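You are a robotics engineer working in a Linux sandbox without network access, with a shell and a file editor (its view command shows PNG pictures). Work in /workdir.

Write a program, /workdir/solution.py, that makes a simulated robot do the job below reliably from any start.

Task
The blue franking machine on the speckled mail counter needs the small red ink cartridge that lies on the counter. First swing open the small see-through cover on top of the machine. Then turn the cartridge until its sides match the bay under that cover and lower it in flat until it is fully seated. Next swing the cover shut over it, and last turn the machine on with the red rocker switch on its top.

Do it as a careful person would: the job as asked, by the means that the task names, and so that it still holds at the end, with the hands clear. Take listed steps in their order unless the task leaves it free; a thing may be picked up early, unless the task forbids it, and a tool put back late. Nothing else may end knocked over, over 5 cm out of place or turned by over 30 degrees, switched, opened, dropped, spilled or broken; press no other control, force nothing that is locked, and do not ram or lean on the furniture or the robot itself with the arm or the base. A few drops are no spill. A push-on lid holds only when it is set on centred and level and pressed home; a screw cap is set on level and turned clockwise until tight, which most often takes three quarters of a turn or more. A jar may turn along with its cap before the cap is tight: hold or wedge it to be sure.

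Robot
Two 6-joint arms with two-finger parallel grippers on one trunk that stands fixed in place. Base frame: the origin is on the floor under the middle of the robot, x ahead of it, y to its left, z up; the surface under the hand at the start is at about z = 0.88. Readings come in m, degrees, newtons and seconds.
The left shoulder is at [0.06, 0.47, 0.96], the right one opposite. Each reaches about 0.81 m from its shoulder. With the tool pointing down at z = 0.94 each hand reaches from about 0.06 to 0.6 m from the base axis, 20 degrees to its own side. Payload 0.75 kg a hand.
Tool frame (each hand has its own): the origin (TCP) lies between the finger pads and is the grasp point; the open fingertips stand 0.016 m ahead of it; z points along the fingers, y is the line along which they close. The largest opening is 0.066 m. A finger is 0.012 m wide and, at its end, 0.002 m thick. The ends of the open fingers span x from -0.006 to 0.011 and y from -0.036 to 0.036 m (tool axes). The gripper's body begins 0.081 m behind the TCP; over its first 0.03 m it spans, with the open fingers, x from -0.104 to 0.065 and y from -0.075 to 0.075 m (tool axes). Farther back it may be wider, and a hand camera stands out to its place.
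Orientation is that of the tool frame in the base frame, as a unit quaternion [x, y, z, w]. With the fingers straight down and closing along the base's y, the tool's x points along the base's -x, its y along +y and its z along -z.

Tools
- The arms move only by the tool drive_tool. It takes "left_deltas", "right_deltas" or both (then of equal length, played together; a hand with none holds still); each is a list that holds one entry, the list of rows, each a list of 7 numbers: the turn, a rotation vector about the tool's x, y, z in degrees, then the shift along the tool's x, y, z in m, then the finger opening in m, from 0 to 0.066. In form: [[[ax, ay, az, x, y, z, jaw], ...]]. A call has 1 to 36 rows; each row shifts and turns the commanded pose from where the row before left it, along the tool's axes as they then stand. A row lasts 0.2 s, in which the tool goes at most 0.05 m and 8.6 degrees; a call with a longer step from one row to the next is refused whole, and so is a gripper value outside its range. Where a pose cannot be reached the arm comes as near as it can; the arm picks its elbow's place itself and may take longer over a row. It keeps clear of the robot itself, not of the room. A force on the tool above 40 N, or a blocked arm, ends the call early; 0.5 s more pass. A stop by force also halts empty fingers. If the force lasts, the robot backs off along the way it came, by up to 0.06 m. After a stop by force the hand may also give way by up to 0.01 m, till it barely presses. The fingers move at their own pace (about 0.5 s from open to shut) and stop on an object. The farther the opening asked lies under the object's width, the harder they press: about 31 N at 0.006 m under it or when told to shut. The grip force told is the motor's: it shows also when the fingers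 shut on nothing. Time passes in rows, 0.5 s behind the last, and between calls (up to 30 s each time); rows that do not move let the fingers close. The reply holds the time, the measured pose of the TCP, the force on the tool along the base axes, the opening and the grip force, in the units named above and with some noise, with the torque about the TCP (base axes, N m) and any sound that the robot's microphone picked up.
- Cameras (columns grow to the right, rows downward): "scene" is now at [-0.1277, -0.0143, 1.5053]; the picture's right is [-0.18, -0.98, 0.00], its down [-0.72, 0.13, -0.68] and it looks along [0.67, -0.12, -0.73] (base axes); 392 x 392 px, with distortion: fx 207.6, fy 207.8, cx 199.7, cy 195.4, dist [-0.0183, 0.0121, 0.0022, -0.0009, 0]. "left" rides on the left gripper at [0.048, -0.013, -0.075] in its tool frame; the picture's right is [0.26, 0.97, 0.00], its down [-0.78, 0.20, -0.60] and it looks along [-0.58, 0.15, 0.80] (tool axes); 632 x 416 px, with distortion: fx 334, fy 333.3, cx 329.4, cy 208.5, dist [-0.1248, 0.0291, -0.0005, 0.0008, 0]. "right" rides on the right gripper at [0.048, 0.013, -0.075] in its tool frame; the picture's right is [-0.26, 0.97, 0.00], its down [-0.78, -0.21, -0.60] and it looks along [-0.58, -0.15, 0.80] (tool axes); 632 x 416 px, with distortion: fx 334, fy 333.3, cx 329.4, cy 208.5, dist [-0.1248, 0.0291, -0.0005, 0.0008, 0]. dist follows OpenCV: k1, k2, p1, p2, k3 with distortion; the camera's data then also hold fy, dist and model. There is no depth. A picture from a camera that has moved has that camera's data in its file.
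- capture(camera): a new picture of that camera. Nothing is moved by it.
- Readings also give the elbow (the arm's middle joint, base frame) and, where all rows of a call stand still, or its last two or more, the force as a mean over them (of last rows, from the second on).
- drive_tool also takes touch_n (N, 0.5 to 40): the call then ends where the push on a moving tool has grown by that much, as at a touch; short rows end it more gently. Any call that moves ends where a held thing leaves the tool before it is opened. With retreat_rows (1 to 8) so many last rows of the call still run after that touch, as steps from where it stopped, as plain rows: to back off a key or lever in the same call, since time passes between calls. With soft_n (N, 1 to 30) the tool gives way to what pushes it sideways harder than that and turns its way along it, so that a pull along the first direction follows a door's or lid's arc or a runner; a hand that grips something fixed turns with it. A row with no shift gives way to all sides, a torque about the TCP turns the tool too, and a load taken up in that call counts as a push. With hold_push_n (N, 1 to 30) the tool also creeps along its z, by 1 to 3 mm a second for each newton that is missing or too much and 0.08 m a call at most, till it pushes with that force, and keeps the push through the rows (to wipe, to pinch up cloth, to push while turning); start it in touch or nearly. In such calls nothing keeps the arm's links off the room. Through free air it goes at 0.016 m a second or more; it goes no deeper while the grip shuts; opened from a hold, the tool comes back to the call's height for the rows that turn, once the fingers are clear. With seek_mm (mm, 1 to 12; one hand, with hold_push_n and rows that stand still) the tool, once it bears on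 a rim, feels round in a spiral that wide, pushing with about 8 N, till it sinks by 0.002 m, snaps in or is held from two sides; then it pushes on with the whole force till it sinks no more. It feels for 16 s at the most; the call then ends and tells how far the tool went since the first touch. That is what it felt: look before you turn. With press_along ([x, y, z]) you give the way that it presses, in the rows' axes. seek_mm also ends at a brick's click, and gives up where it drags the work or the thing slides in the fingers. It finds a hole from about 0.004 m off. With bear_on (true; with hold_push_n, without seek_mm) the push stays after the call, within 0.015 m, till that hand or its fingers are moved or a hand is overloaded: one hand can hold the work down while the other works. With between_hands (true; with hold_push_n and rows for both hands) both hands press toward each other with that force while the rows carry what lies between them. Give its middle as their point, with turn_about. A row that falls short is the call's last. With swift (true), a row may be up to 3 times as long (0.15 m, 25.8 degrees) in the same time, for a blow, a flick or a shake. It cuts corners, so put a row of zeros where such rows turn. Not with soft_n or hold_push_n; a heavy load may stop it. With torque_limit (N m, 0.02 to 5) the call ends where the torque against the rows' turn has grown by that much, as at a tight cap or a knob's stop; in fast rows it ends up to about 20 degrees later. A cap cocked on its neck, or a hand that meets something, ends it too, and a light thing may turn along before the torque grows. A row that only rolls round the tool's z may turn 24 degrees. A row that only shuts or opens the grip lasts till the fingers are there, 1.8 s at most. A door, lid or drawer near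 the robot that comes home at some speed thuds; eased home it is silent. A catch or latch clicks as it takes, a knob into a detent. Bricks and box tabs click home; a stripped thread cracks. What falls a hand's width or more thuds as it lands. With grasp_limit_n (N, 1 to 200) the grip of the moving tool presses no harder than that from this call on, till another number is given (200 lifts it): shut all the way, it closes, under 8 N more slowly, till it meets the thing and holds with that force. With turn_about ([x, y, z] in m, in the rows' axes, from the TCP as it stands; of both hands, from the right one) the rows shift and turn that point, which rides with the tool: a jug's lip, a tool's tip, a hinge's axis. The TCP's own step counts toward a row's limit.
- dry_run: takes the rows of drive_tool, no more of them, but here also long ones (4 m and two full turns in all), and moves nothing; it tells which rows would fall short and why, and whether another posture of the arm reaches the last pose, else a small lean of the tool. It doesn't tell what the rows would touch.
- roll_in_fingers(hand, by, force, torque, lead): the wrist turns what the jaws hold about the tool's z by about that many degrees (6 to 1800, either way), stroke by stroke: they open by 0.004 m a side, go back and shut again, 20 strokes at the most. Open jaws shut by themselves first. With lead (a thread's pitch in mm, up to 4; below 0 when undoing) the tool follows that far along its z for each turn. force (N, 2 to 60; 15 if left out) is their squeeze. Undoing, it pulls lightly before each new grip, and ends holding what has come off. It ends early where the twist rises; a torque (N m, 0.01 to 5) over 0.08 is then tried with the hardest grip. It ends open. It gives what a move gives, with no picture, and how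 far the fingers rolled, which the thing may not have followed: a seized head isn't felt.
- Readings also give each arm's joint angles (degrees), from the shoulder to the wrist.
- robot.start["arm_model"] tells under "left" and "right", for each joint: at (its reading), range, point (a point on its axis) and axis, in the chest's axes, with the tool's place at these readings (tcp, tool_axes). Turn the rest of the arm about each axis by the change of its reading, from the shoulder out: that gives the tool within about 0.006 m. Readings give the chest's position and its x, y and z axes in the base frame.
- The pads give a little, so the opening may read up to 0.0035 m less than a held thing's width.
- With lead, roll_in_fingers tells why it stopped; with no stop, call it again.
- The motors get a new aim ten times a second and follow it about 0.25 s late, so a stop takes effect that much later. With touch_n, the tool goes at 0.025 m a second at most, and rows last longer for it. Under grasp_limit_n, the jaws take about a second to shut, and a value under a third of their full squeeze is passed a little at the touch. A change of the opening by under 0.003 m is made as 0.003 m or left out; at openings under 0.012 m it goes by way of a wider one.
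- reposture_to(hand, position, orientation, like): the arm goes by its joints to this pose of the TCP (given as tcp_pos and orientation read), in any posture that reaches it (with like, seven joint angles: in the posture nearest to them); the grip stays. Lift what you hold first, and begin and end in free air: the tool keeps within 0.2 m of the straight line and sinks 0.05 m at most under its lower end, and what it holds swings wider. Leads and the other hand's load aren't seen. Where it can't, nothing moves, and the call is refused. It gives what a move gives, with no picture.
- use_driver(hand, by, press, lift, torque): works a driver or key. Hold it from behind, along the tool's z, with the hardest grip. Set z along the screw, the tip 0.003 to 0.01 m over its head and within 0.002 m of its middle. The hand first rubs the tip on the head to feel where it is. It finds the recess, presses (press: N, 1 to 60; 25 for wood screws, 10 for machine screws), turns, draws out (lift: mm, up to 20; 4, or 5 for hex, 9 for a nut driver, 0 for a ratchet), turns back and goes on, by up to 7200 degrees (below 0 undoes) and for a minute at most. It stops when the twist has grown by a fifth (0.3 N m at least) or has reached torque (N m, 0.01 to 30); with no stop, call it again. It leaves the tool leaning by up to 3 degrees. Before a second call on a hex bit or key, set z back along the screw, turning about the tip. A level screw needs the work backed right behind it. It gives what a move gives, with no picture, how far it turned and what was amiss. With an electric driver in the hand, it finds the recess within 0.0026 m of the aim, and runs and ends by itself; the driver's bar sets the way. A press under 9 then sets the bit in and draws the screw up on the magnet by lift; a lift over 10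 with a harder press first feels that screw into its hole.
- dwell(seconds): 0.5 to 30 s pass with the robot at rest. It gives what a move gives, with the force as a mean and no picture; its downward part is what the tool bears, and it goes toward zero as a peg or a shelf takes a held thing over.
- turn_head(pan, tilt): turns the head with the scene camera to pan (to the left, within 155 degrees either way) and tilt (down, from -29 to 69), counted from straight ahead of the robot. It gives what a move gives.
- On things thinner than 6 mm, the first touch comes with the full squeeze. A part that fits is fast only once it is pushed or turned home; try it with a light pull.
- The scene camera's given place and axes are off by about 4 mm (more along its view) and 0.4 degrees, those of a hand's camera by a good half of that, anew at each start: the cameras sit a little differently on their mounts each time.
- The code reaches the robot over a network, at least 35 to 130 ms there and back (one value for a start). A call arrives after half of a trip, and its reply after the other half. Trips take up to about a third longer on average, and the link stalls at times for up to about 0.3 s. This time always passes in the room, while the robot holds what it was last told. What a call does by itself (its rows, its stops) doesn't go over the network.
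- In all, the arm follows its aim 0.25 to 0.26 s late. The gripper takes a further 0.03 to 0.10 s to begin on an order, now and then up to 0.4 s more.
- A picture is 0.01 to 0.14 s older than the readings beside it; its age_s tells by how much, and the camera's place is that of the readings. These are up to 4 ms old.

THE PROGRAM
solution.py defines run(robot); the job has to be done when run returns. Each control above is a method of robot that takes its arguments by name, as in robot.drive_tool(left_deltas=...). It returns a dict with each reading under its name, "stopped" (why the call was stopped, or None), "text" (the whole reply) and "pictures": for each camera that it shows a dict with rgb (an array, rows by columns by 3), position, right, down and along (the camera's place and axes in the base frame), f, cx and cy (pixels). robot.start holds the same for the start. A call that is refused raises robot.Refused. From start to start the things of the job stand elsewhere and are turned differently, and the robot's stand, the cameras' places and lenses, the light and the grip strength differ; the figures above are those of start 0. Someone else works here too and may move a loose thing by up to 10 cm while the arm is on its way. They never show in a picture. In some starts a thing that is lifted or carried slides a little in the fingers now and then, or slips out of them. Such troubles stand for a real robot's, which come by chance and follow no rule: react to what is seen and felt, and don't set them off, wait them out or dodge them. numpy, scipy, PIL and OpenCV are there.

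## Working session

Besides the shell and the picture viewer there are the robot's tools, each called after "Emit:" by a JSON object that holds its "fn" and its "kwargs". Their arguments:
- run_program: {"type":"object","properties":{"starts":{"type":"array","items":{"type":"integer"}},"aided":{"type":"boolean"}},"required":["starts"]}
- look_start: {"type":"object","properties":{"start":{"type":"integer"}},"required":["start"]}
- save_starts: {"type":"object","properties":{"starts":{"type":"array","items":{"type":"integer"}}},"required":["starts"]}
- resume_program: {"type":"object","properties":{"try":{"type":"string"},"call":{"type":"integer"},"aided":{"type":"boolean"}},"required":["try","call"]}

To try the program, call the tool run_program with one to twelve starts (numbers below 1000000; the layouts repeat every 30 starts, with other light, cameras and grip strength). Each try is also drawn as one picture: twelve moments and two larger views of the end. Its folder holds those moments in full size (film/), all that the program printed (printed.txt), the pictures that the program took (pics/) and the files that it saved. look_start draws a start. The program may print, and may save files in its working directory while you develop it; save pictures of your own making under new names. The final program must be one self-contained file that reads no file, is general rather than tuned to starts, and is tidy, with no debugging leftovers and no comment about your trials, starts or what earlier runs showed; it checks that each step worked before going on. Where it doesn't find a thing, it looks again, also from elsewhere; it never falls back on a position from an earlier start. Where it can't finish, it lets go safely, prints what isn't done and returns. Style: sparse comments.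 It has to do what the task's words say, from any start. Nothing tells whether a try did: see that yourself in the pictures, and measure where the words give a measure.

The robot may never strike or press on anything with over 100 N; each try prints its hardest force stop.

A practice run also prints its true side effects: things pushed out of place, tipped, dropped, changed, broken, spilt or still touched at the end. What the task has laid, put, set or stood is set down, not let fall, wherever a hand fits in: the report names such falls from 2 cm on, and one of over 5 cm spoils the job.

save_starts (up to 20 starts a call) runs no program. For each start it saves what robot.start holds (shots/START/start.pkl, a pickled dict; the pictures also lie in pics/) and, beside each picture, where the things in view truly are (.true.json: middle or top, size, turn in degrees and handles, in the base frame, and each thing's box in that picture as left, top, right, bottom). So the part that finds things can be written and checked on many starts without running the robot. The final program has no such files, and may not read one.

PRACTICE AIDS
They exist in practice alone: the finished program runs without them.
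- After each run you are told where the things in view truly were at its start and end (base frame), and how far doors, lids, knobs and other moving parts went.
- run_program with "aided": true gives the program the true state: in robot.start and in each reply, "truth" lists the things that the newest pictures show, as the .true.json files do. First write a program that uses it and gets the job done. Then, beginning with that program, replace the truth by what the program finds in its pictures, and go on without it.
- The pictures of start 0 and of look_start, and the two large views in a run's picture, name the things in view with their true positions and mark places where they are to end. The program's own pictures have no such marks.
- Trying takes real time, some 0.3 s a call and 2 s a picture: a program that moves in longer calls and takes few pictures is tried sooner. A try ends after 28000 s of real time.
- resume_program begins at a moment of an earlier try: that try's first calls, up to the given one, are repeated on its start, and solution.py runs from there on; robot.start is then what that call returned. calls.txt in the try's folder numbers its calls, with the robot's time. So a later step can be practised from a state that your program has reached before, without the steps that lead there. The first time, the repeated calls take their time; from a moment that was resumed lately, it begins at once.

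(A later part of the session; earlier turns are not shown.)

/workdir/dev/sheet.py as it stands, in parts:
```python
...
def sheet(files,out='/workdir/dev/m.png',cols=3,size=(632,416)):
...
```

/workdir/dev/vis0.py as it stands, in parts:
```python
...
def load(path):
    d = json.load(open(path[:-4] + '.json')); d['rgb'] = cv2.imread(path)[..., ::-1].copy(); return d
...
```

```bash
cd /workdir; cat runs/006_start1/printed.txt | head -60; cat dev/sheet.py
```

```text
3 view miss [-0.5  3.  -4.1] [ 0.2 -0.5 -1.1] F [-4.2, -7.6, -1.6]
4 first matches 250 surprise 1.7 corr [-2.  13.3  0. ] [ 0.  -0.9  1.8] cover -0.0 sw -12.0
[ 0.5  0.1 -0.1  1.   0.7  1.3] [ 2.  10.7  2.8]
8 view miss [-0.7  0.5 -0.3] [ 0.  -0.1  0. ] F [-9.3, -11.6, -6.5]
9 second matches 254 surprise 0.6 corr [-0.5 -0.1  0.1] [-0.1 -0.  -0.1] cover -0.0 sw -12.0
11 pre miss [1.2 0.1 0.4] [-0.2 -0.1 -0.1] F [1.0, 3.6, 5.4]
16 pre miss [-0.3  0.9 -0.1] [ 0.1 -0.1 -0.4] F [4.6, 2.9, 3.2]
17 pre matches 132 surprise 2.2 corr [-2.7 -1.2 -4.2] [ 0.  -1.1 -0.3] cover -0.0 sw -12.0
22 pre miss [ 0.6 -1.4  0.1] [ 0.1 -0.1  0.1] F [-4.7, -3.7, 2.3]
23 under miss [-0.2 -0.  -1.3] [-0.1  0.1 -0.6] F [-11.7, -8.5, -1.3]
24 under matches 124 surprise 0.1 corr [ 0.1 -0.2 -0. ] [-0.  0. -0.] cover -0.0 sw -12.0
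25 arc0 miss [-0.9 -0.3 -4.7] [-0.2 -0.3 -0.2] F [-0.9, 1.6, -8.2]
26 arc0 matches 115 surprise 0.3 corr [0.1 0.  0.3] [-0.   0.1 -0.1] cover -0.0 sw -12.0
27 arc10 miss [ -2.4   0.2 -13.3] [-0.3 -1.3 -0.4] F [-6.0, -2.2, -13.8]
28 arc10 matches 113 surprise 0.3 corr [-0.1 -0.2  0.2] [-0.   0.1  0. ] cover 0.1 sw -12.0
29 arc30 miss [-0.9  0.  -2.7] [ 0.  -0.3 -0.1] F [-2.8, -3.2, -7.0]
30 arc30 matches 88 surprise 1.1 corr [-0.7  0.  -0.2] [-0.1 -0.   0.1] cover 28.5 sw -12.0
31 arc60 miss [-0.9 -0.2 -3.6] [-0.2 -0.2 -0.2] F [-13.3, -10.1, -3.1]
32 arc60 matches 23 surprise 0.3 corr [ 0.  -0.4  0.2] [-0.1  0.1 -0. ] cover 58.8 sw -12.0
33 back miss [ 1.5 -0.3 -3.3] [-0.2 -0.3 -0.2] F [13.8, 10.1, 0.7]
34 back matches 56 surprise 1.0 corr [-0.6 -0.4  0.6] [-0.   0.1  0. ] cover 59.3 sw -12.0
35 arc85 miss [-1.   1.2 -4.2] [-0.3 -0.3  0.1] F [-14.2, -10.3, -3.8]
36 arc85 matches 4 surprise 1.9 corr [ 0.5 -0.4  1.3] [-0.   0.2  0.2] cover 85.6 sw None
37 arc103 miss [-3.2  4.4 -0.4] [ 0.2 -0.  -0. ] F [-19.6, -10.8, -2.0]
38 arc103 matches 4 surprise 1.7 corr [-0.8  0.3 -0.6] [ 0.1 -0.1 -0.1] cover 100.0 sw None
41 open matches 253 surprise 1.1 corr [0.5 0.3 0.4] [-0.2 -0.   0. ] cover 100.0 sw -12.0
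42 v miss [-1.3  0.7 -0.6] [ 0.1 -0.3 -0.1] F [-12.9, -12.0, -8.3]
43 open matches 229 surprise 0.7 corr [ 0.1 -0.4 -0.3] [0.  0.3 0.1] cover 100.0 sw -12.0
44 v miss [ 2.4  0.3 -1. ] [-0.2  0.5  0.4] F [-9.1, -17.3, -5.8]
45 open matches 220 surprise 1.1 corr [ 0.4 -0.1  0.3] [-0.1 -0.3 -0. ] cover 100.0 sw -12.0
46 v miss [-0.4 -0.5 -0.1] [-0.5 -0.  -0. ] F [11.6, 10.9, 2.5]
47 open matches 159 surprise 0.6 corr [-0.5  0.4 -0.3] [-0.1  0.  -0.5] cover 100.0 sw -12.0
48 v miss [-1.4  0.4  1.3] [ 0.4 -0.1  0.2] F [3.2, 1.3, 6.5]
49 open matches 246 surprise 0.8 corr [ 0.2  0.8 -0.3] [ 0.1 -0.3  0.1] cover 100.0 sw None
56 over miss [ 0.1  0.3 -0.8] [ 0.1 -0.1  0. ] F [9.8, 7.0, 0.3]
57 over matches 7 surprise 4.9 corr [-3.   2.6 -6.2] [ 0.5 -1.2 -1.5] cover 100.0 sw None
58 on miss [ 0.5  1.1 -0.8] [0. 0. 0.] F [17.0, 14.3, 7.5]
59 on matches 7 surprise 0.0 corr [ 0.   0.1 -0.1] [-0. -0. -0.] cover 99.0 sw None
60 arc85 miss [ 0.9  0.7 -0.8] [-0.1  0.1  0. ] F [16.8, 11.8, 4.4]
61 shut85 matches 8 surprise 0.3 corr [-0.2  0.1  1. ] [ 0.1  0.  -0.2] cover 85.2 sw None
62 arc65 miss [-0.3  0.1  0.2] [-0.1  0.1  0.4] F [12.1, 9.4, 3.3]
63 shut65 matches 6 surprise 0.4 corr [-0.1  0.1 -1.4] [ 0.  -0.2  0.1] cover 65.0 sw None
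64 arc40 miss [-0.3  0.1  0. ] [-0.2  0.2  0.2] F [13.4, 13.5, 3.5]
65 shut40 matches 29 surprise 22.7 corr [-2.6  4.  -0.7] [ 0.7  0.  -0.7] cover 41.8 sw -12.0
66 arc15 miss [-1.7  2.3  5.6] [0.3 0.5 0.4] F [6.7, 10.4, 5.2]
67 shut15 matches 46 surprise 5.6 corr [-2.   0.5  1. ] [0.2 0.2 0.3] cover 23.3 sw -12.0
68 arc0 miss [-1.2  2.3  2.9] [0.  0.5 0. ] F [2.5, 4.4, 8.0]
69 shut0 matches 57 surprise 4.1 corr [-1.  -0.6  0.4] [0.  0.  0.9] cover 3.5 sw -12.0
70 arc-6 miss [ 1.9 -0.7  8.9] [ 0.   1.3 -0.1] F [4.2, 5.5, 11.7]
71 shut-6 matches 62 surprise 5.3 corr [-1.6 -1.   0.6] [0.1 0.1 0.5] cover 3.1 sw -12.0
74 shut matches 263 surprise 184.6 corr [ 9.8 -4.7  6.2] [-1.3  1.7  0.9] cover 3.9 sw -12.0
import sys,cv2,numpy as np
def sheet(files,out='/workdir/dev/m.png',cols=3,size=(632,416)):
    ims=[]
    for f in files:
        im=cv2.imread(f) if isinstance(f,str) else f
        s=min(size[0]/im.shape[1],size[1]/im.shape[0])
        if abs(s-1)>1e-6: im=cv2.resize(im,None,fx=s,fy=s,interpolation=cv2.INTER_AREA if s<1 else cv2.INTER_CUBIC)
        c=np.zeros((size[1],size[0],3),np.uint8); c[:im.shape[0],:im.shape[1]]=im[:size[1],:size[0]]
        if isinstance(f,str): cv2.putText(c,f.split('/')[-1][:-4],(4,14),0,0.5,(0,255,255),1)
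        ims.append(c)
    while len(ims)%cols: ims.append(np.zeros_like(ims[0]))
    cv2.imwrite(out,np.vstack([np.hstack(ims[i:i+cols]) for i in range(0,len(ims),cols)]))
if __name__=='__main__':
    sheet(sys.argv[2:],cols=int(sys.argv[1]))
```

View /workdir/runs/006_start1/film.png

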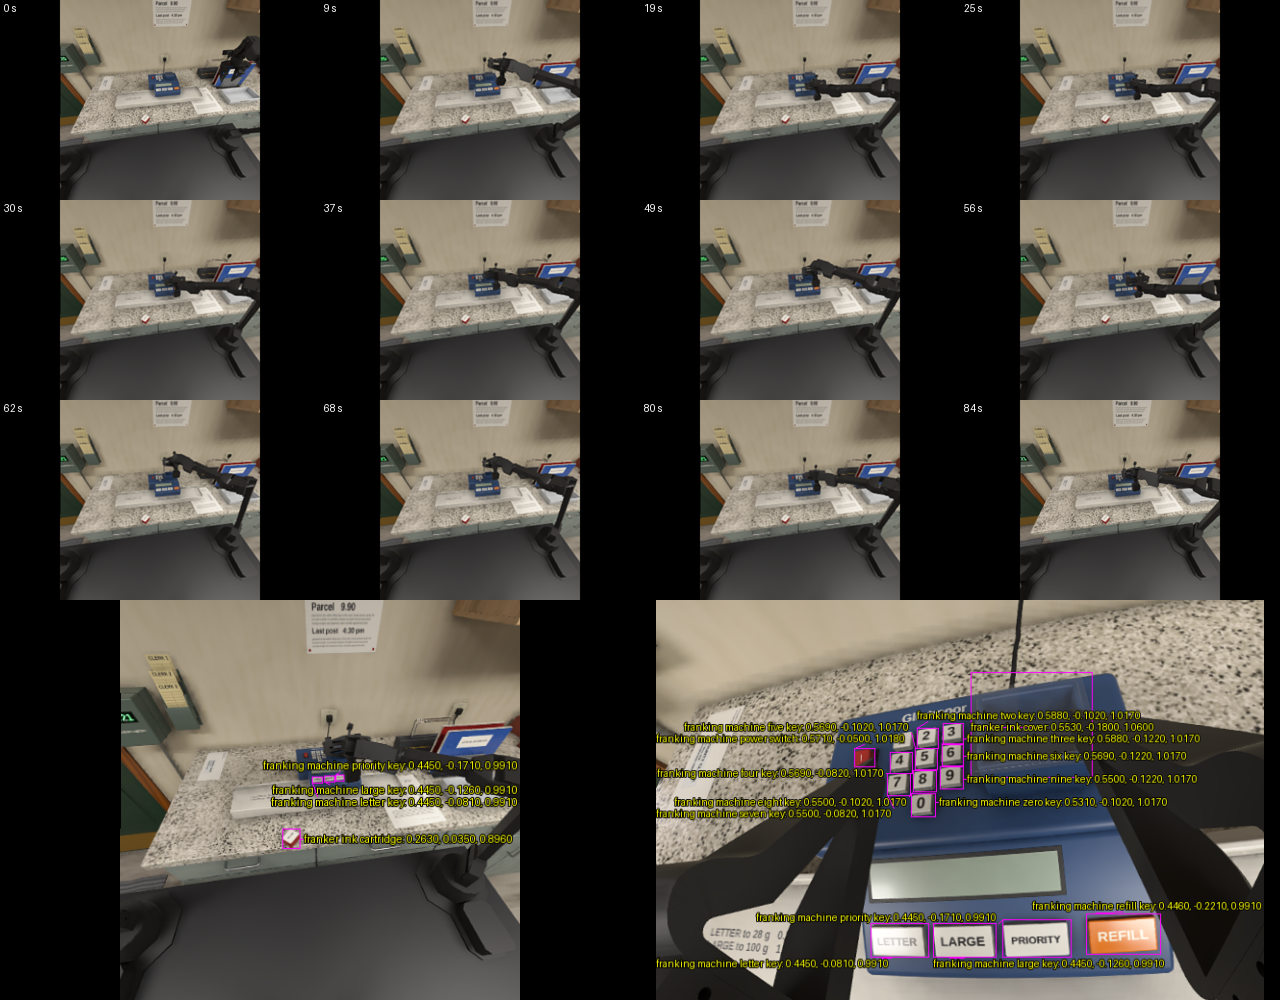

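```bash
cd /workdir; ls runs/006_start1; head -c 1500 runs/006_start1/calls.txt; cat > dev/show.py <<'E'
import pickle,sys,cv2,numpy as np
sys.path.insert(0,'/workdir/dev')
from sheet import sheet
L=pickle.load(open(sys.argv[1]+'/log.pkl','rb'))
idx=[int(a) for a in sys.argv[3:]] or range(len(L))
ims=[]
for i in idx:
    e=L[i]; im=cv2.cvtColor(np.asarray(e['pic']['rgb']),cv2.COLOR_RGB2BGR).copy()
    cov=next((t.get('now') for t in (e.get('truth') or []) if 'cover' in t['name']),None)
    cv2.putText(im,f"{i} {e['tag']} {cov}",(4,16),0,0.6,(0,255,255),2); ims.append(im)
c=int(sys.argv[2]); sheet(ims,cols=c,size=(632,416) if c<=3 else (474,312))
E
python3 dev/show.py runs/006_start1 4 0 2 3 5 6 7 8 9 10 11 12 13 14 15 16 17 19 20 21 24
```

```text
calls.txt
film
film.png
log.pkl
pics
printed.txt
solution.py
1 0.9 s reposture_to
2 8.7 s drive_tool
3 10.4 s drive_tool
4 10.4 s capture
5 12.2 s drive_tool
6 12.9 s drive_tool
7 13.7 s drive_tool
8 14.5 s drive_tool
9 14.5 s capture
10 16.2 s drive_tool
11 18.4 s drive_tool
12 19.1 s drive_tool
13 19.9 s drive_tool
14 20.7 s drive_tool
15 21.4 s drive_tool
16 22.2 s drive_tool
17 22.3 s capture
18 23.1 s drive_tool
19 23.9 s drive_tool
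20 24.7 s drive_tool
21 25.4 s drive_tool
22 26.3 s drive_tool
23 28.3 s drive_tool
24 28.4 s capture
25 30.0 s drive_tool
26 30.0 s capture
27 31.7 s drive_tool
28 31.7 s capture
29 34.3 s drive_tool
30 34.3 s capture
31 36.6 s drive_tool
32 36.6 s capture
33 38.0 s drive_tool
34 38.1 s capture
35 40.6 s drive_tool
36 40.6 s capture
37 42.5 s drive_tool
38 42.5 s capture
39 45.0 s drive_tool
40 47.4 s drive_tool
41 47.4 s capture
42 49.2 s drive_tool
43 49.3 s capture
44 51.4 s drive_tool
45 51.4 s capture
46 54.1 s drive_tool
47 54.2 s capture
48 56.2 s drive_tool
49 56.3 s capture
50 58.1 s drive_tool
51 59.7 s drive_tool
52 62.4 s drive_tool
53 63.2 s drive_tool
54 64.0 s drive_tool
55 64.7 s drive_tool
56 65.5 s drive_tool
57 65.6 s capture
58 67.3 s drive_tool
59 67.6 s capture
60 69.5 s drive_tool
61 69.5 s capture
62 71.6 s drive_tool
63 71.7 s capture
64 73.7 s drive_tool
65 73.8 s capture
66 75.8 s drive_tool
67 75.9 s capture
68 78.0 s drive_tool
69 78.0 s capture
70 79.7 s drive_tool
71 79.7 s capture
72 82.0 s drive_tool
73 83.6 s drive_tool
74 83.8 s capture
```

View /workdir/dev/m.png

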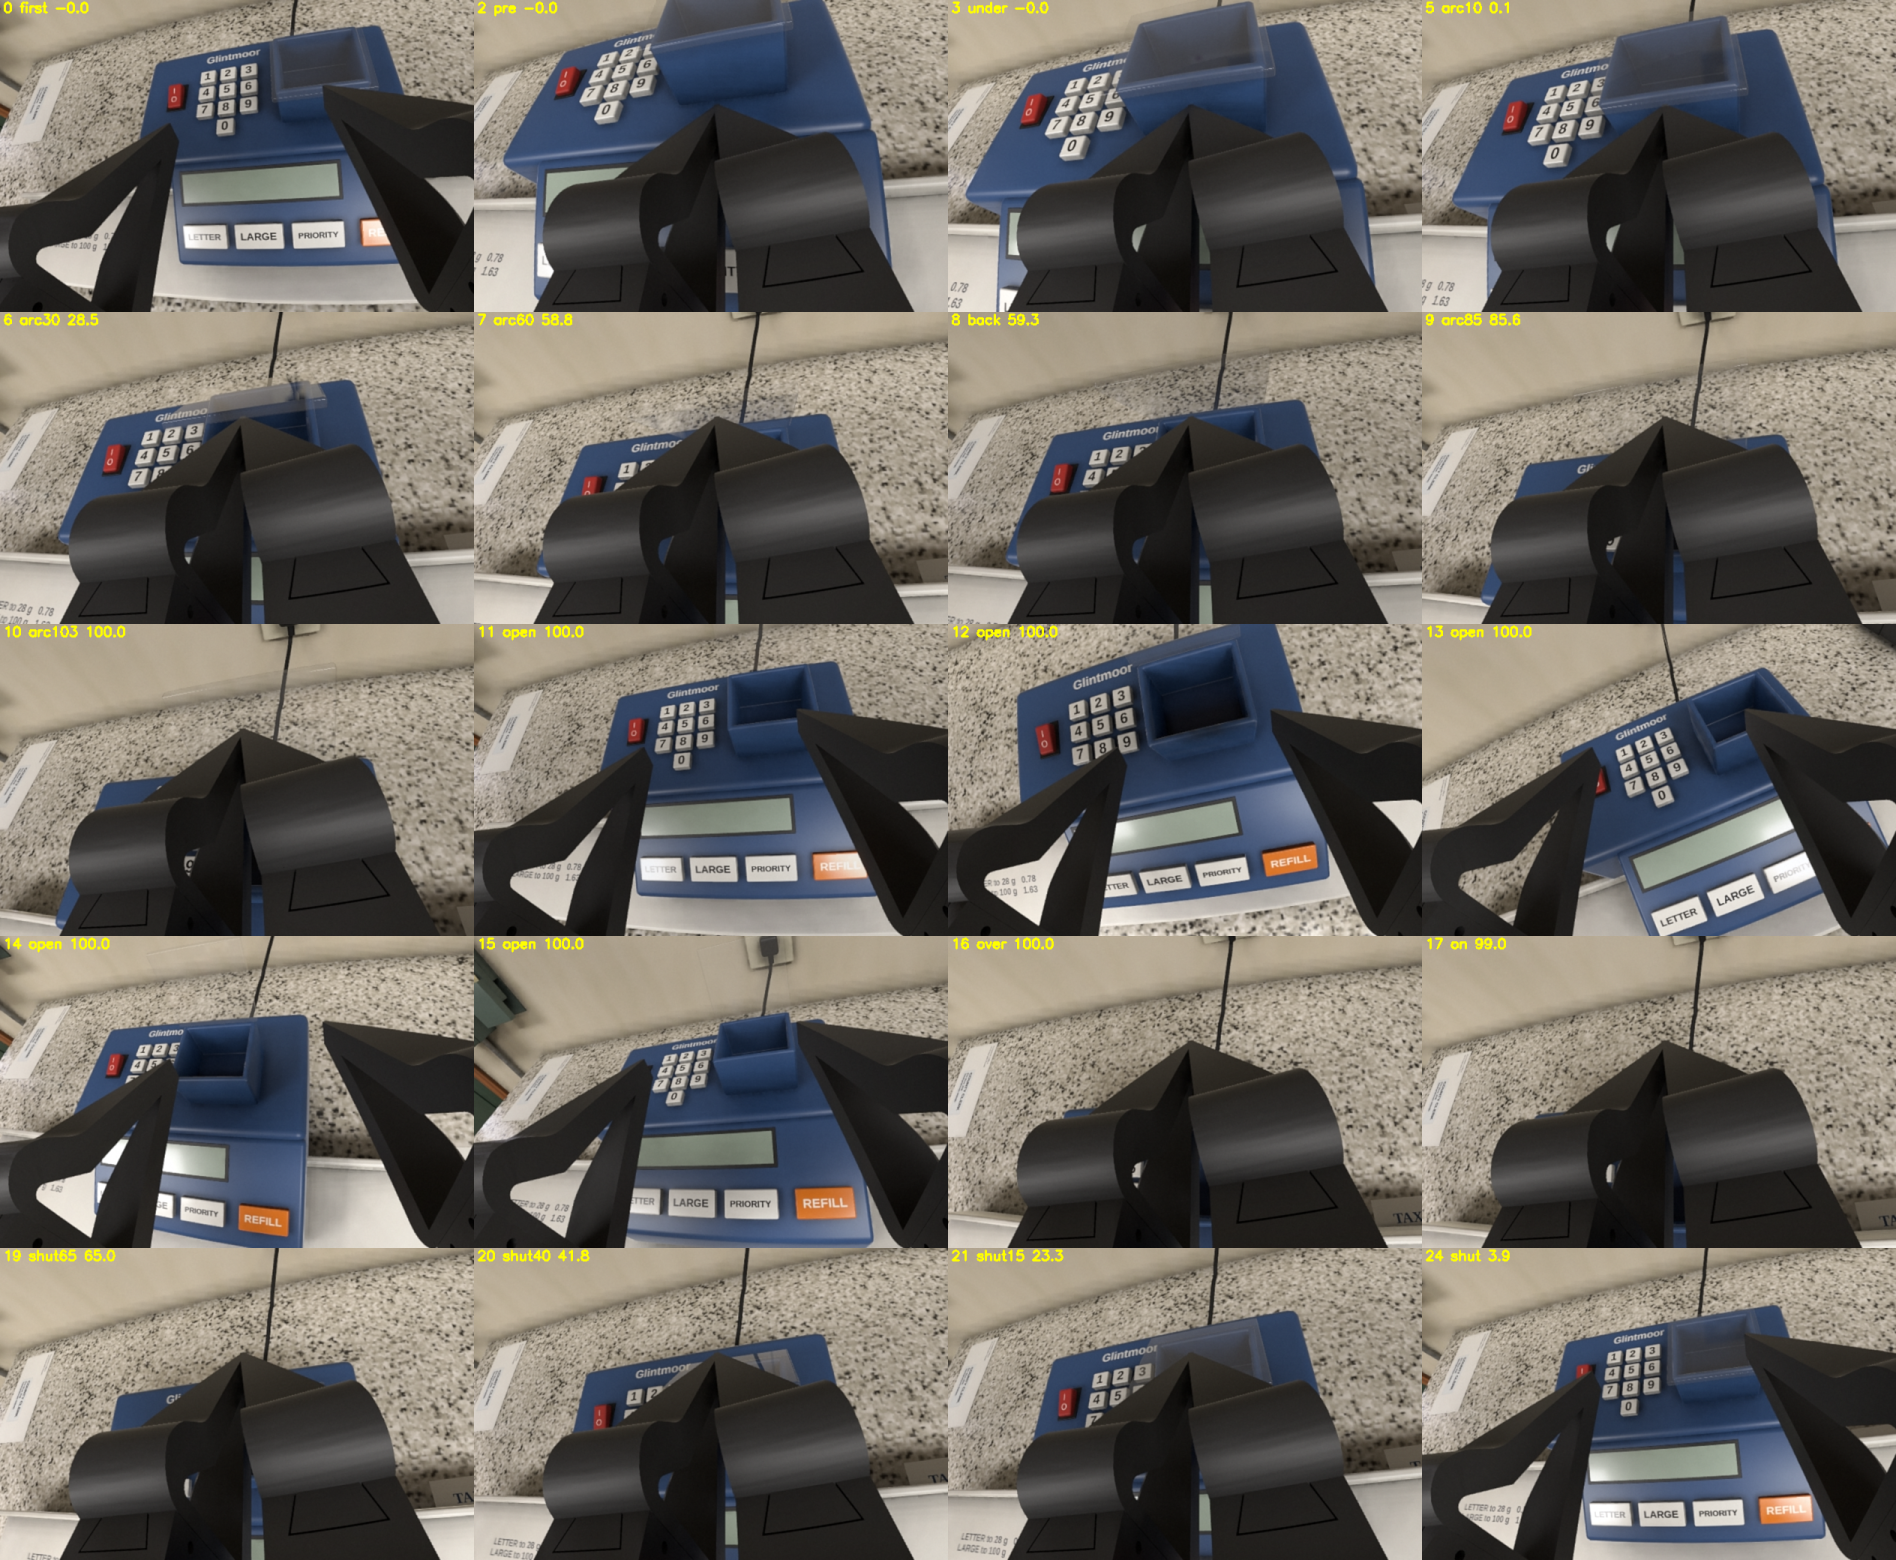

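```bash
cd /workdir; python3 - <<'E'
import pickle,numpy as np
L=pickle.load(open('runs/006_start1/log.pkl','rb'))
for i,e in enumerate(L):
    out=[]
    for k in ('refill','letter','three key','power','ink bay'):
        t=next((t for t in e['truth'] if k in t['name']),None)
        if t: out.append((k,t.get('centre',t.get('top'))))
    print(i,e['tag'],out)
print([t for t in L[0]['truth'] if 'cover' in t['name'] or 'switch' in t['name']])
E
```

```text
0 first [('refill', [0.444, -0.22, 0.991]), ('letter', [0.444, -0.08, 0.991]), ('three key', [0.587, -0.122, 1.017]), ('power', [0.57, -0.05, 1.018]), ('ink bay', [0.555, -0.18, 1.019])]
1 second [('refill', [0.444, -0.22, 0.991]), ('letter', [0.444, -0.08, 0.991]), ('three key', [0.587, -0.122, 1.017]), ('power', [0.57, -0.05, 1.018]), ('ink bay', [0.555, -0.18, 1.019])]
2 pre [('refill', [0.444, -0.22, 0.991]), ('letter', [0.444, -0.08, 0.991]), ('three key', [0.587, -0.122, 1.017]), ('power', [0.57, -0.05, 1.018]), ('ink bay', [0.555, -0.18, 1.019])]
3 under [('refill', [0.444, -0.22, 0.991]), ('three key', [0.587, -0.122, 1.017]), ('power', [0.57, -0.05, 1.018]), ('ink bay', [0.555, -0.18, 1.019])]
4 arc0 [('refill', [0.444, -0.22, 0.991]), ('three key', [0.587, -0.122, 1.017]), ('power', [0.57, -0.05, 1.018]), ('ink bay', [0.555, -0.18, 1.019])]
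5 arc10 [('refill', [0.444, -0.22, 0.992]), ('three key', [0.587, -0.122, 1.017]), ('power', [0.57, -0.05, 1.018]), ('ink bay', [0.556, -0.18, 1.019])]
6 arc30 [('refill', [0.446, -0.221, 0.991]), ('letter', [0.445, -0.081, 0.991]), ('three key', [0.588, -0.122, 1.017]), ('power', [0.571, -0.05, 1.018]), ('ink bay', [0.557, -0.18, 1.019])]
7 arc60 [('refill', [0.446, -0.221, 0.991]), ('letter', [0.445, -0.081, 0.991]), ('power', [0.571, -0.05, 1.018]), ('ink bay', [0.557, -0.18, 1.019])]
8 back [('refill', [0.446, -0.221, 0.991]), ('letter', [0.445, -0.081, 0.991]), ('three key', [0.588, -0.122, 1.017]), ('power', [0.571, -0.05, 1.018]), ('ink bay', [0.557, -0.18, 1.019])]
9 arc85 [('refill', [0.446, -0.221, 0.991]), ('letter', [0.445, -0.081, 0.991]), ('ink bay', [0.557, -0.18, 1.019])]
10 arc103 [('refill', [0.446, -0.221, 0.992]), ('letter', [0.445, -0.081, 0.992]), ('ink bay', [0.557, -0.18, 1.019])]
11 open [('refill', [0.446, -0.221, 0.991]), ('letter', [0.445, -0.081, 0.991]), ('three key', [0.588, -0.122, 1.017]), ('power', [0.571, -0.05, 1.018]), ('ink bay', [0.557, -0.18, 1.019])]
12 open [('refill', [0.446, -0.221, 0.991]), ('three key', [0.588, -0.122, 1.017]), ('power', [0.571, -0.05, 1.018]), ('ink bay', [0.557, -0.18, 1.019])]
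13 open [('letter', [0.445, -0.081, 0.991]), ('three key', [0.588, -0.122, 1.017]), ('power', [0.571, -0.05, 1.018]), ('ink bay', [0.557, -0.18, 1.019])]
14 open [('refill', [0.446, -0.221, 0.991]), ('letter', [0.445, -0.081, 0.991]), ('three key', [0.588, -0.122, 1.017]), ('power', [0.571, -0.05, 1.018]), ('ink bay', [0.557, -0.18, 1.019])]
15 open [('refill', [0.446, -0.221, 0.991]), ('letter', [0.445, -0.081, 0.991]), ('three key', [0.588, -0.122, 1.017]), ('ink bay', [0.557, -0.18, 1.019])]
16 over [('refill', [0.446, -0.221, 0.991]), ('letter', [0.445, -0.081, 0.991]), ('ink bay', [0.557, -0.18, 1.019])]
17 on [('refill', [0.446, -0.221, 0.991]), ('letter', [0.445, -0.081, 0.991]), ('ink bay', [0.557, -0.18, 1.019])]
18 shut85 [('refill', [0.446, -0.221, 0.991]), ('letter', [0.445, -0.081, 0.991]), ('ink bay', [0.557, -0.18, 1.019])]
19 shut65 [('refill', [0.446, -0.221, 0.991]), ('letter', [0.445, -0.081, 0.991]), ('ink bay', [0.557, -0.18, 1.019])]
20 shut40 [('refill', [0.446, -0.221, 0.991]), ('letter', [0.445, -0.081, 0.991]), ('power', [0.571, -0.05, 1.018]), ('ink bay', [0.557, -0.18, 1.019])]
21 shut15 [('refill', [0.446, -0.221, 0.991]), ('letter', [0.445, -0.081, 0.991]), ('three key', [0.588, -0.122, 1.017]), ('power', [0.571, -0.05, 1.018]), ('ink bay', [0.557, -0.18, 1.019])]
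22 shut0 [('refill', [0.445, -0.221, 0.991]), ('three key', [0.588, -0.122, 1.017]), ('power', [0.571, -0.05, 1.018]), ('ink bay', [0.557, -0.18, 1.019])]
23 shut-6 [('refill', [0.445, -0.221, 0.991]), ('three key', [0.588, -0.122, 1.017]), ('power', [0.571, -0.05, 1.018]), ('ink bay', [0.557, -0.18, 1.019])]
24 shut [('refill', [0.446, -0.221, 0.991]), ('letter', [0.445, -0.081, 0.991]), ('three key', [0.588, -0.122, 1.017]), ('power', [0.571, -0.05, 1.018]), ('ink bay', [0.557, -0.18, 1.019])]
[{'name': 'franker ink cover', 'centre': [0.552, -0.18, 1.058], 'handles': [[0.523, -0.18, 1.058]], 'moves': 'turns', 'axis': [0.0, 1.0, 0.0], 'pivot': [0.582, -0.05, 1.058], 'now': -0.0, 'shut_open': [0.0, 100.0]}, {'name': 'franking machine power switch', 'centre': [0.57, -0.05, 1.018], 'handles': [[0.569, -0.05, 1.022]], 'moves': 'turns', 'axis': [0.0, 1.0, 0.0], 'pivot': [0.571, -0.05, 1.016], 'now': -12.0, 'shut_open': [-12.0, 12.0]}]
```

```bash
cd /workdir; ls runs/005_start0/pics runs/004_start0/pics | head -70 | tr '\n' ' '; python3 - <<'E'
import pickle,numpy as np
for r in ('004_start0','005_start0'):
    L=pickle.load(open(f'runs/{r}/log.pkl','rb'))
    print(type(L),len(L)); 
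    e=L[-1] if isinstance(L,list) else L
    print({k:type(v) for k,v in e.items()} if isinstance(e,dict) else [type(x) for x in e])
E
sed -n 1,200p dev/exp2.py | tail -45
```

```text
runs/004_start0/pics: 000_left.json 000_left.png 000_right.json 000_right.png 000_scene.json 000_scene.png 002_right.json 002_right.png 003_scene.json 003_scene.png 008_left.json 008_left.png 010_right.json 010_right.png 011_left.json 011_left.png 013_right.json 013_right.png 016_right.json 016_right.png 018_right.json 018_right.png 021_right.json 021_right.png 022_left.json 022_left.png 024_right.json 024_right.png 025_left.json 025_left.png 026_scene.json 026_scene.png 028_right.json 028_right.png 029_left.json 029_left.png  runs/005_start0/pics: 000_left.json 000_left.png 000_right.json 000_right.png 000_scene.json 000_scene.png 044_right.json 044_right.png 046_right.json 046_right.png 048_right.json 048_right.png 050_right.json 050_right.png 053_right.json 053_right.png 055_right.json 055_right.png 057_right.json 057_right.png 059_right.json 059_right.png 062_right.json 062_right.png 064_right.json 064_right.png 066_right.json 066_right.png 068_right.json 068_right.png 070_right.json <class 'list'> 15
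{'stopped': <class 'NoneType'>, 'text': <class 'str'>, 'taken': <class 'str'>, 'truth': <class 'list'>, 'pictures': <class 'dict'>}
<class 'list'> 90
{'tag': <class 'str'>, 'h': <class 'str'>, 'q': <class 'numpy.ndarray'>, 'r': <class 'dict'>, 'pic': <class 'dict'>, 'truth': <class 'list'>}
def run(robot):
    truth = {t['name']: t for t in robot.start['truth']}
    bay = np.array(truth['franker ink bay']['top']); cart = np.array(truth['franker ink cartridge']['centre']); yaw = truth['franker ink cartridge']['yaw']
    R, L = Arm(robot, 'right'), Arm(robot, 'left')
    R.go(np.array([0.4, -0.3, 1.2]), aim(0, 30, 180))
    R.go(bay + [-0.07, 0, 0.13], aim(0, 50, 180))
    q0 = R.q.copy()
    for d in list(np.arange(0, 4.1, .4)) + list(np.arange(3.6, -.1, -.4)) + list(np.arange(.4, 3.3, .4)):
        R.goq(q0 + d * np.array([.5, -1, .7, .6, .6, .6]), 'fric')
    for i in range(2):
        R.last = robot.dwell(seconds=5); R.log('dwell')
    rng = np.random.default_rng(1)
    for i in range(14):
        if R.go(bay + [-0.07, 0.04, 0.115] + rng.uniform(-1, 1, 3) * [.03, .05, .025], aim(rng.uniform(-15, 12), rng.uniform(42, 68), 180 + rng.uniform(-10, 10)), 'view'):
            R.cap()
    R.go(np.array([0.45, -0.12, 1.2]), aim(0, 60, 180))
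    for z, pitch in ((0.16, 10), (0.09, 10), (0.05, 10), (0.06, 40)):
        if L.go(cart + [0, 0, z], aim(yaw, pitch, 0), 'cart'): L.cap()
    L.go(cart + [0, 0, 0.15], aim(yaw, 10, 0))
    for z, pitch in ((0.15, 30), (0.09, 45), (0.05, 45)):
        if L.go(cart + [-0.02, 0, z], aim(yaw, pitch, 180), 'cart'): L.cap()
    L.go(cart + [0, 0, 0.25], aim(yaw, 45, 180))
    if L.go(np.array([0.38, 0.03, 1.25]), aim(-80, 115, 180)): L.cap()
    R.jaw = 0.0; R.goq(R.q); L.cap(); R.cap()
    R.go(np.array([0.45, -0.12, 1.2]), aim(0, 70, 260)); L.cap()
    R.jaw = 0.048; R.goq(R.q); L.cap(); R.cap()
    pickle.dump(LOG, open('log.pkl', 'wb'))
```

```bash
cd /workdir; python3 - <<'E'
import pickle,numpy as np,cv2,sys
sys.path.insert(0,'dev')
from sheet import sheet
L=pickle.load(open('runs/005_start0/log.pkl','rb'))
ims=[cv2.cvtColor(np.asarray(e['pic']['rgb']),cv2.COLOR_RGB2BGR) for e in L if e.get('pic') and e['tag']=='cart']
print(len(ims),[i for i,e in enumerate(L) if e.get('pic') and e['tag']=='cart'])
sheet(ims[:6],cols=3)
E
```

```text
0 []Traceback (most recent call last):
  File "<stdin>", line 7, in <module>
  File "/workdir/dev/sheet.py", line 12, in sheet
    cv2.imwrite(out,np.vstack([np.hstack(ims[i:i+cols]) for i in range(0,len(ims),cols)]))
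                    ~~~~~~~~~^^^^^^^^^^^^^^^^^^^^^^^^^^^^^^^^^^^^^^^^^^^^^^^^^^^^^^^^^^^^
    return _nx.concatenate(arrs, 0, dtype=dtype, casting=casting)
           ~~~~~~~~~~~~~~~^^^^^^^^^^^^^^^^^^^^^^^^^^^^^^^^^^^^^^^
ValueError: need at least one array to concatenate
```

View /workdir/dev/m.png

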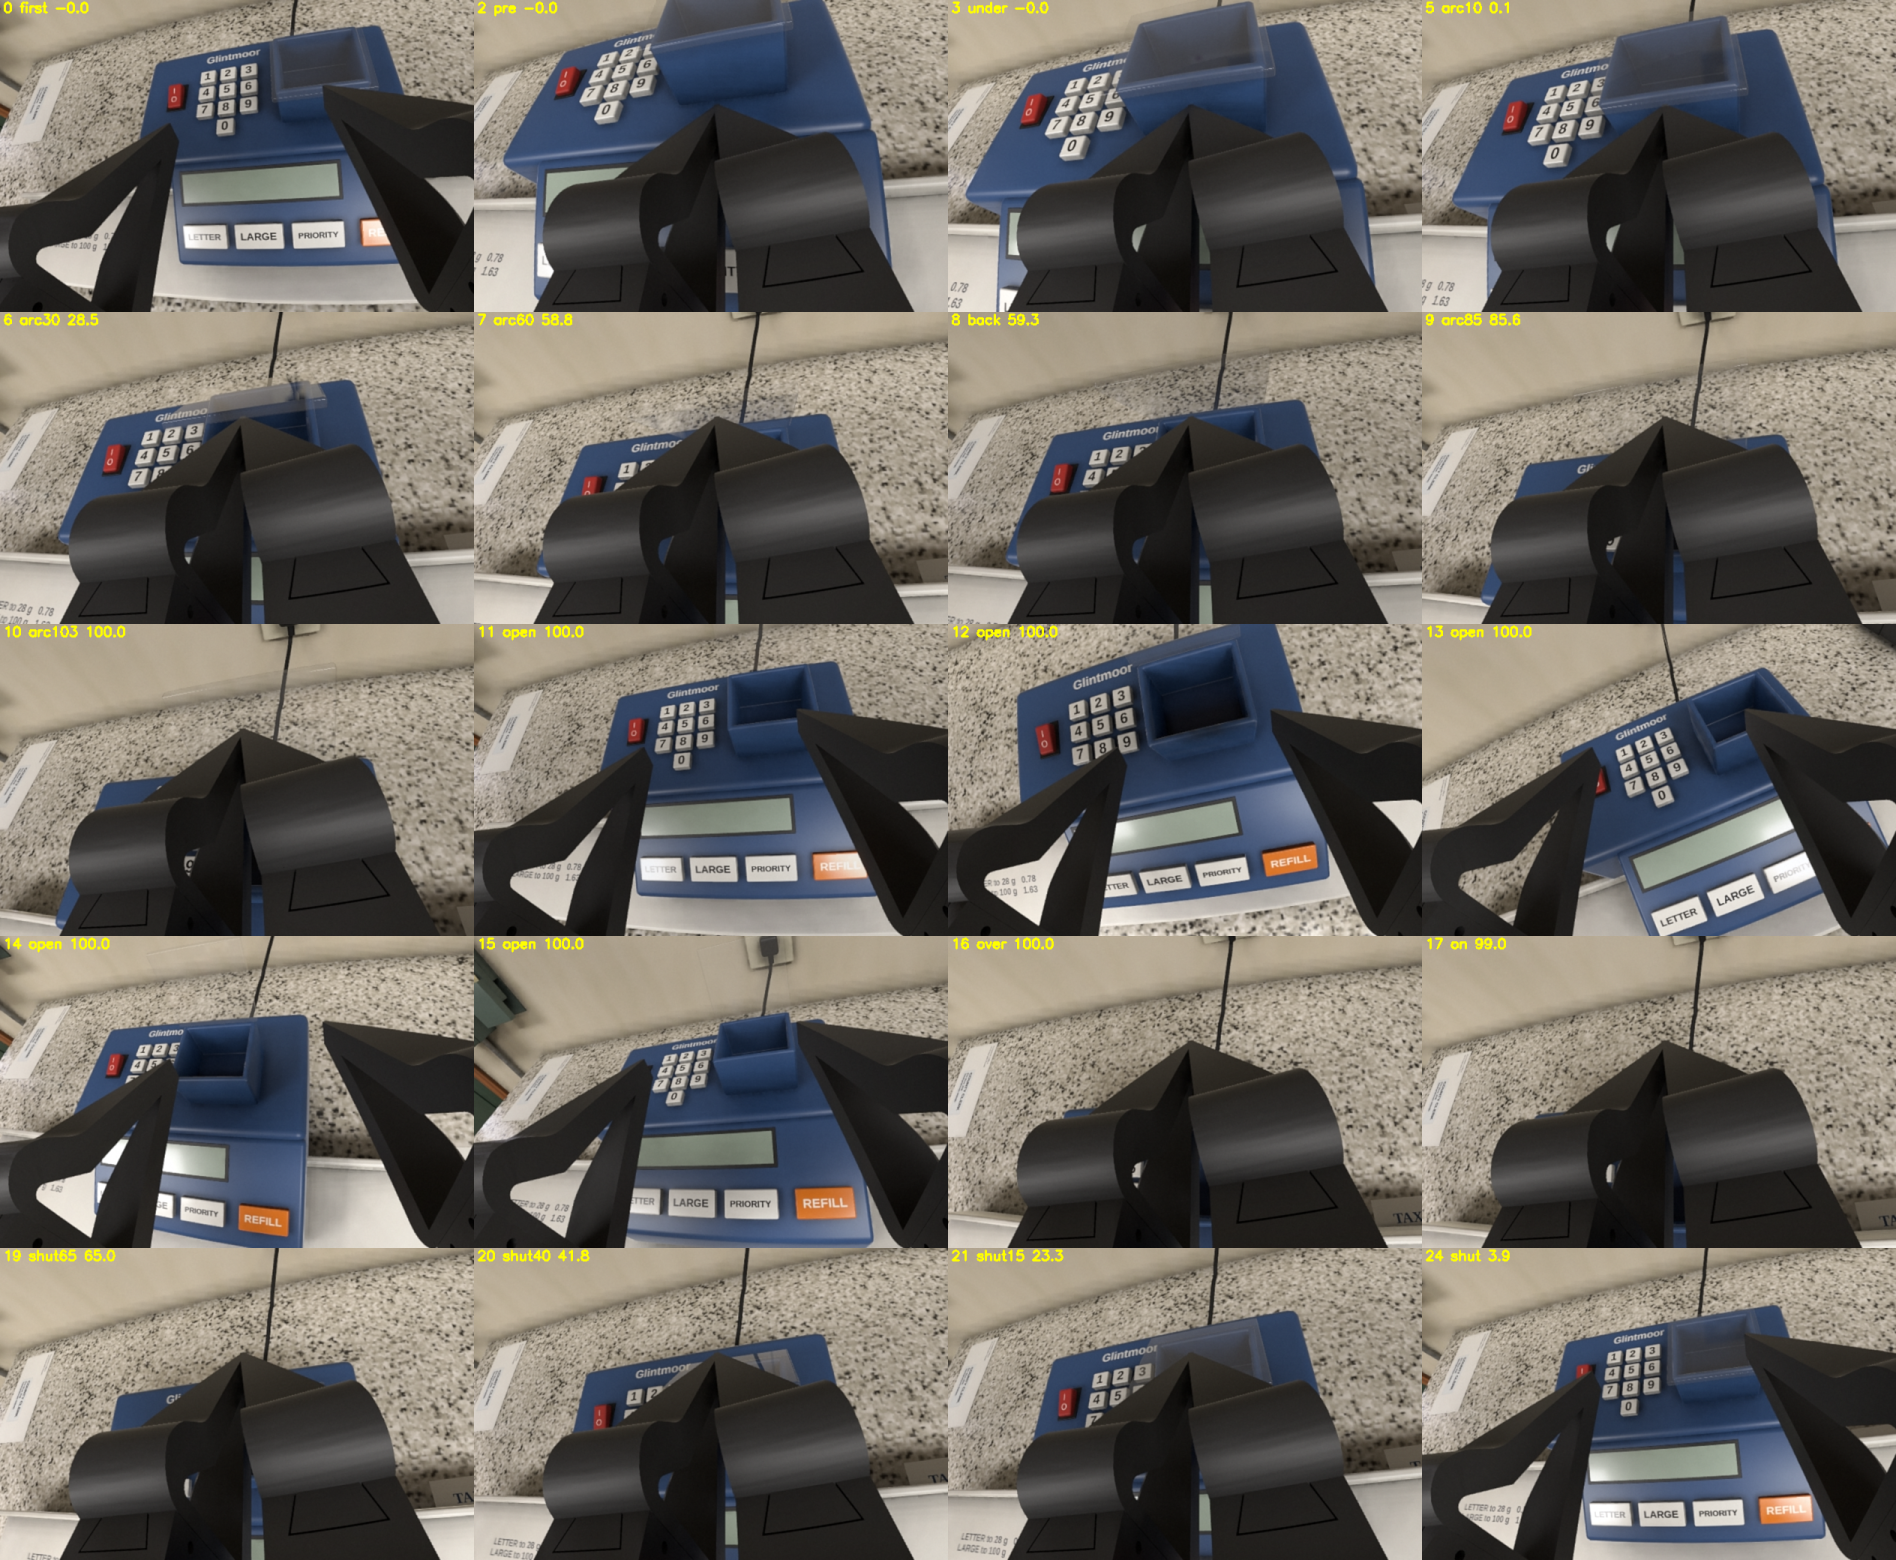

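```bash
cd /workdir; ls runs/005_start0/pics/*left.png; python3 dev/sheet.py 3 $(ls runs/005_start0/pics/*left.png | sed -n 2,7p)
```

```text
runs/005_start0/pics/000_left.png
runs/005_start0/pics/076_left.png
runs/005_start0/pics/079_left.png
runs/005_start0/pics/081_left.png
runs/005_start0/pics/083_left.png
runs/005_start0/pics/087_left.png
runs/005_start0/pics/089_left.png
runs/005_start0/pics/091_left.png
runs/005_start0/pics/096_left.png
runs/005_start0/pics/098_left.png
runs/005_start0/pics/102_left.png
runs/005_start0/pics/104_left.png
```

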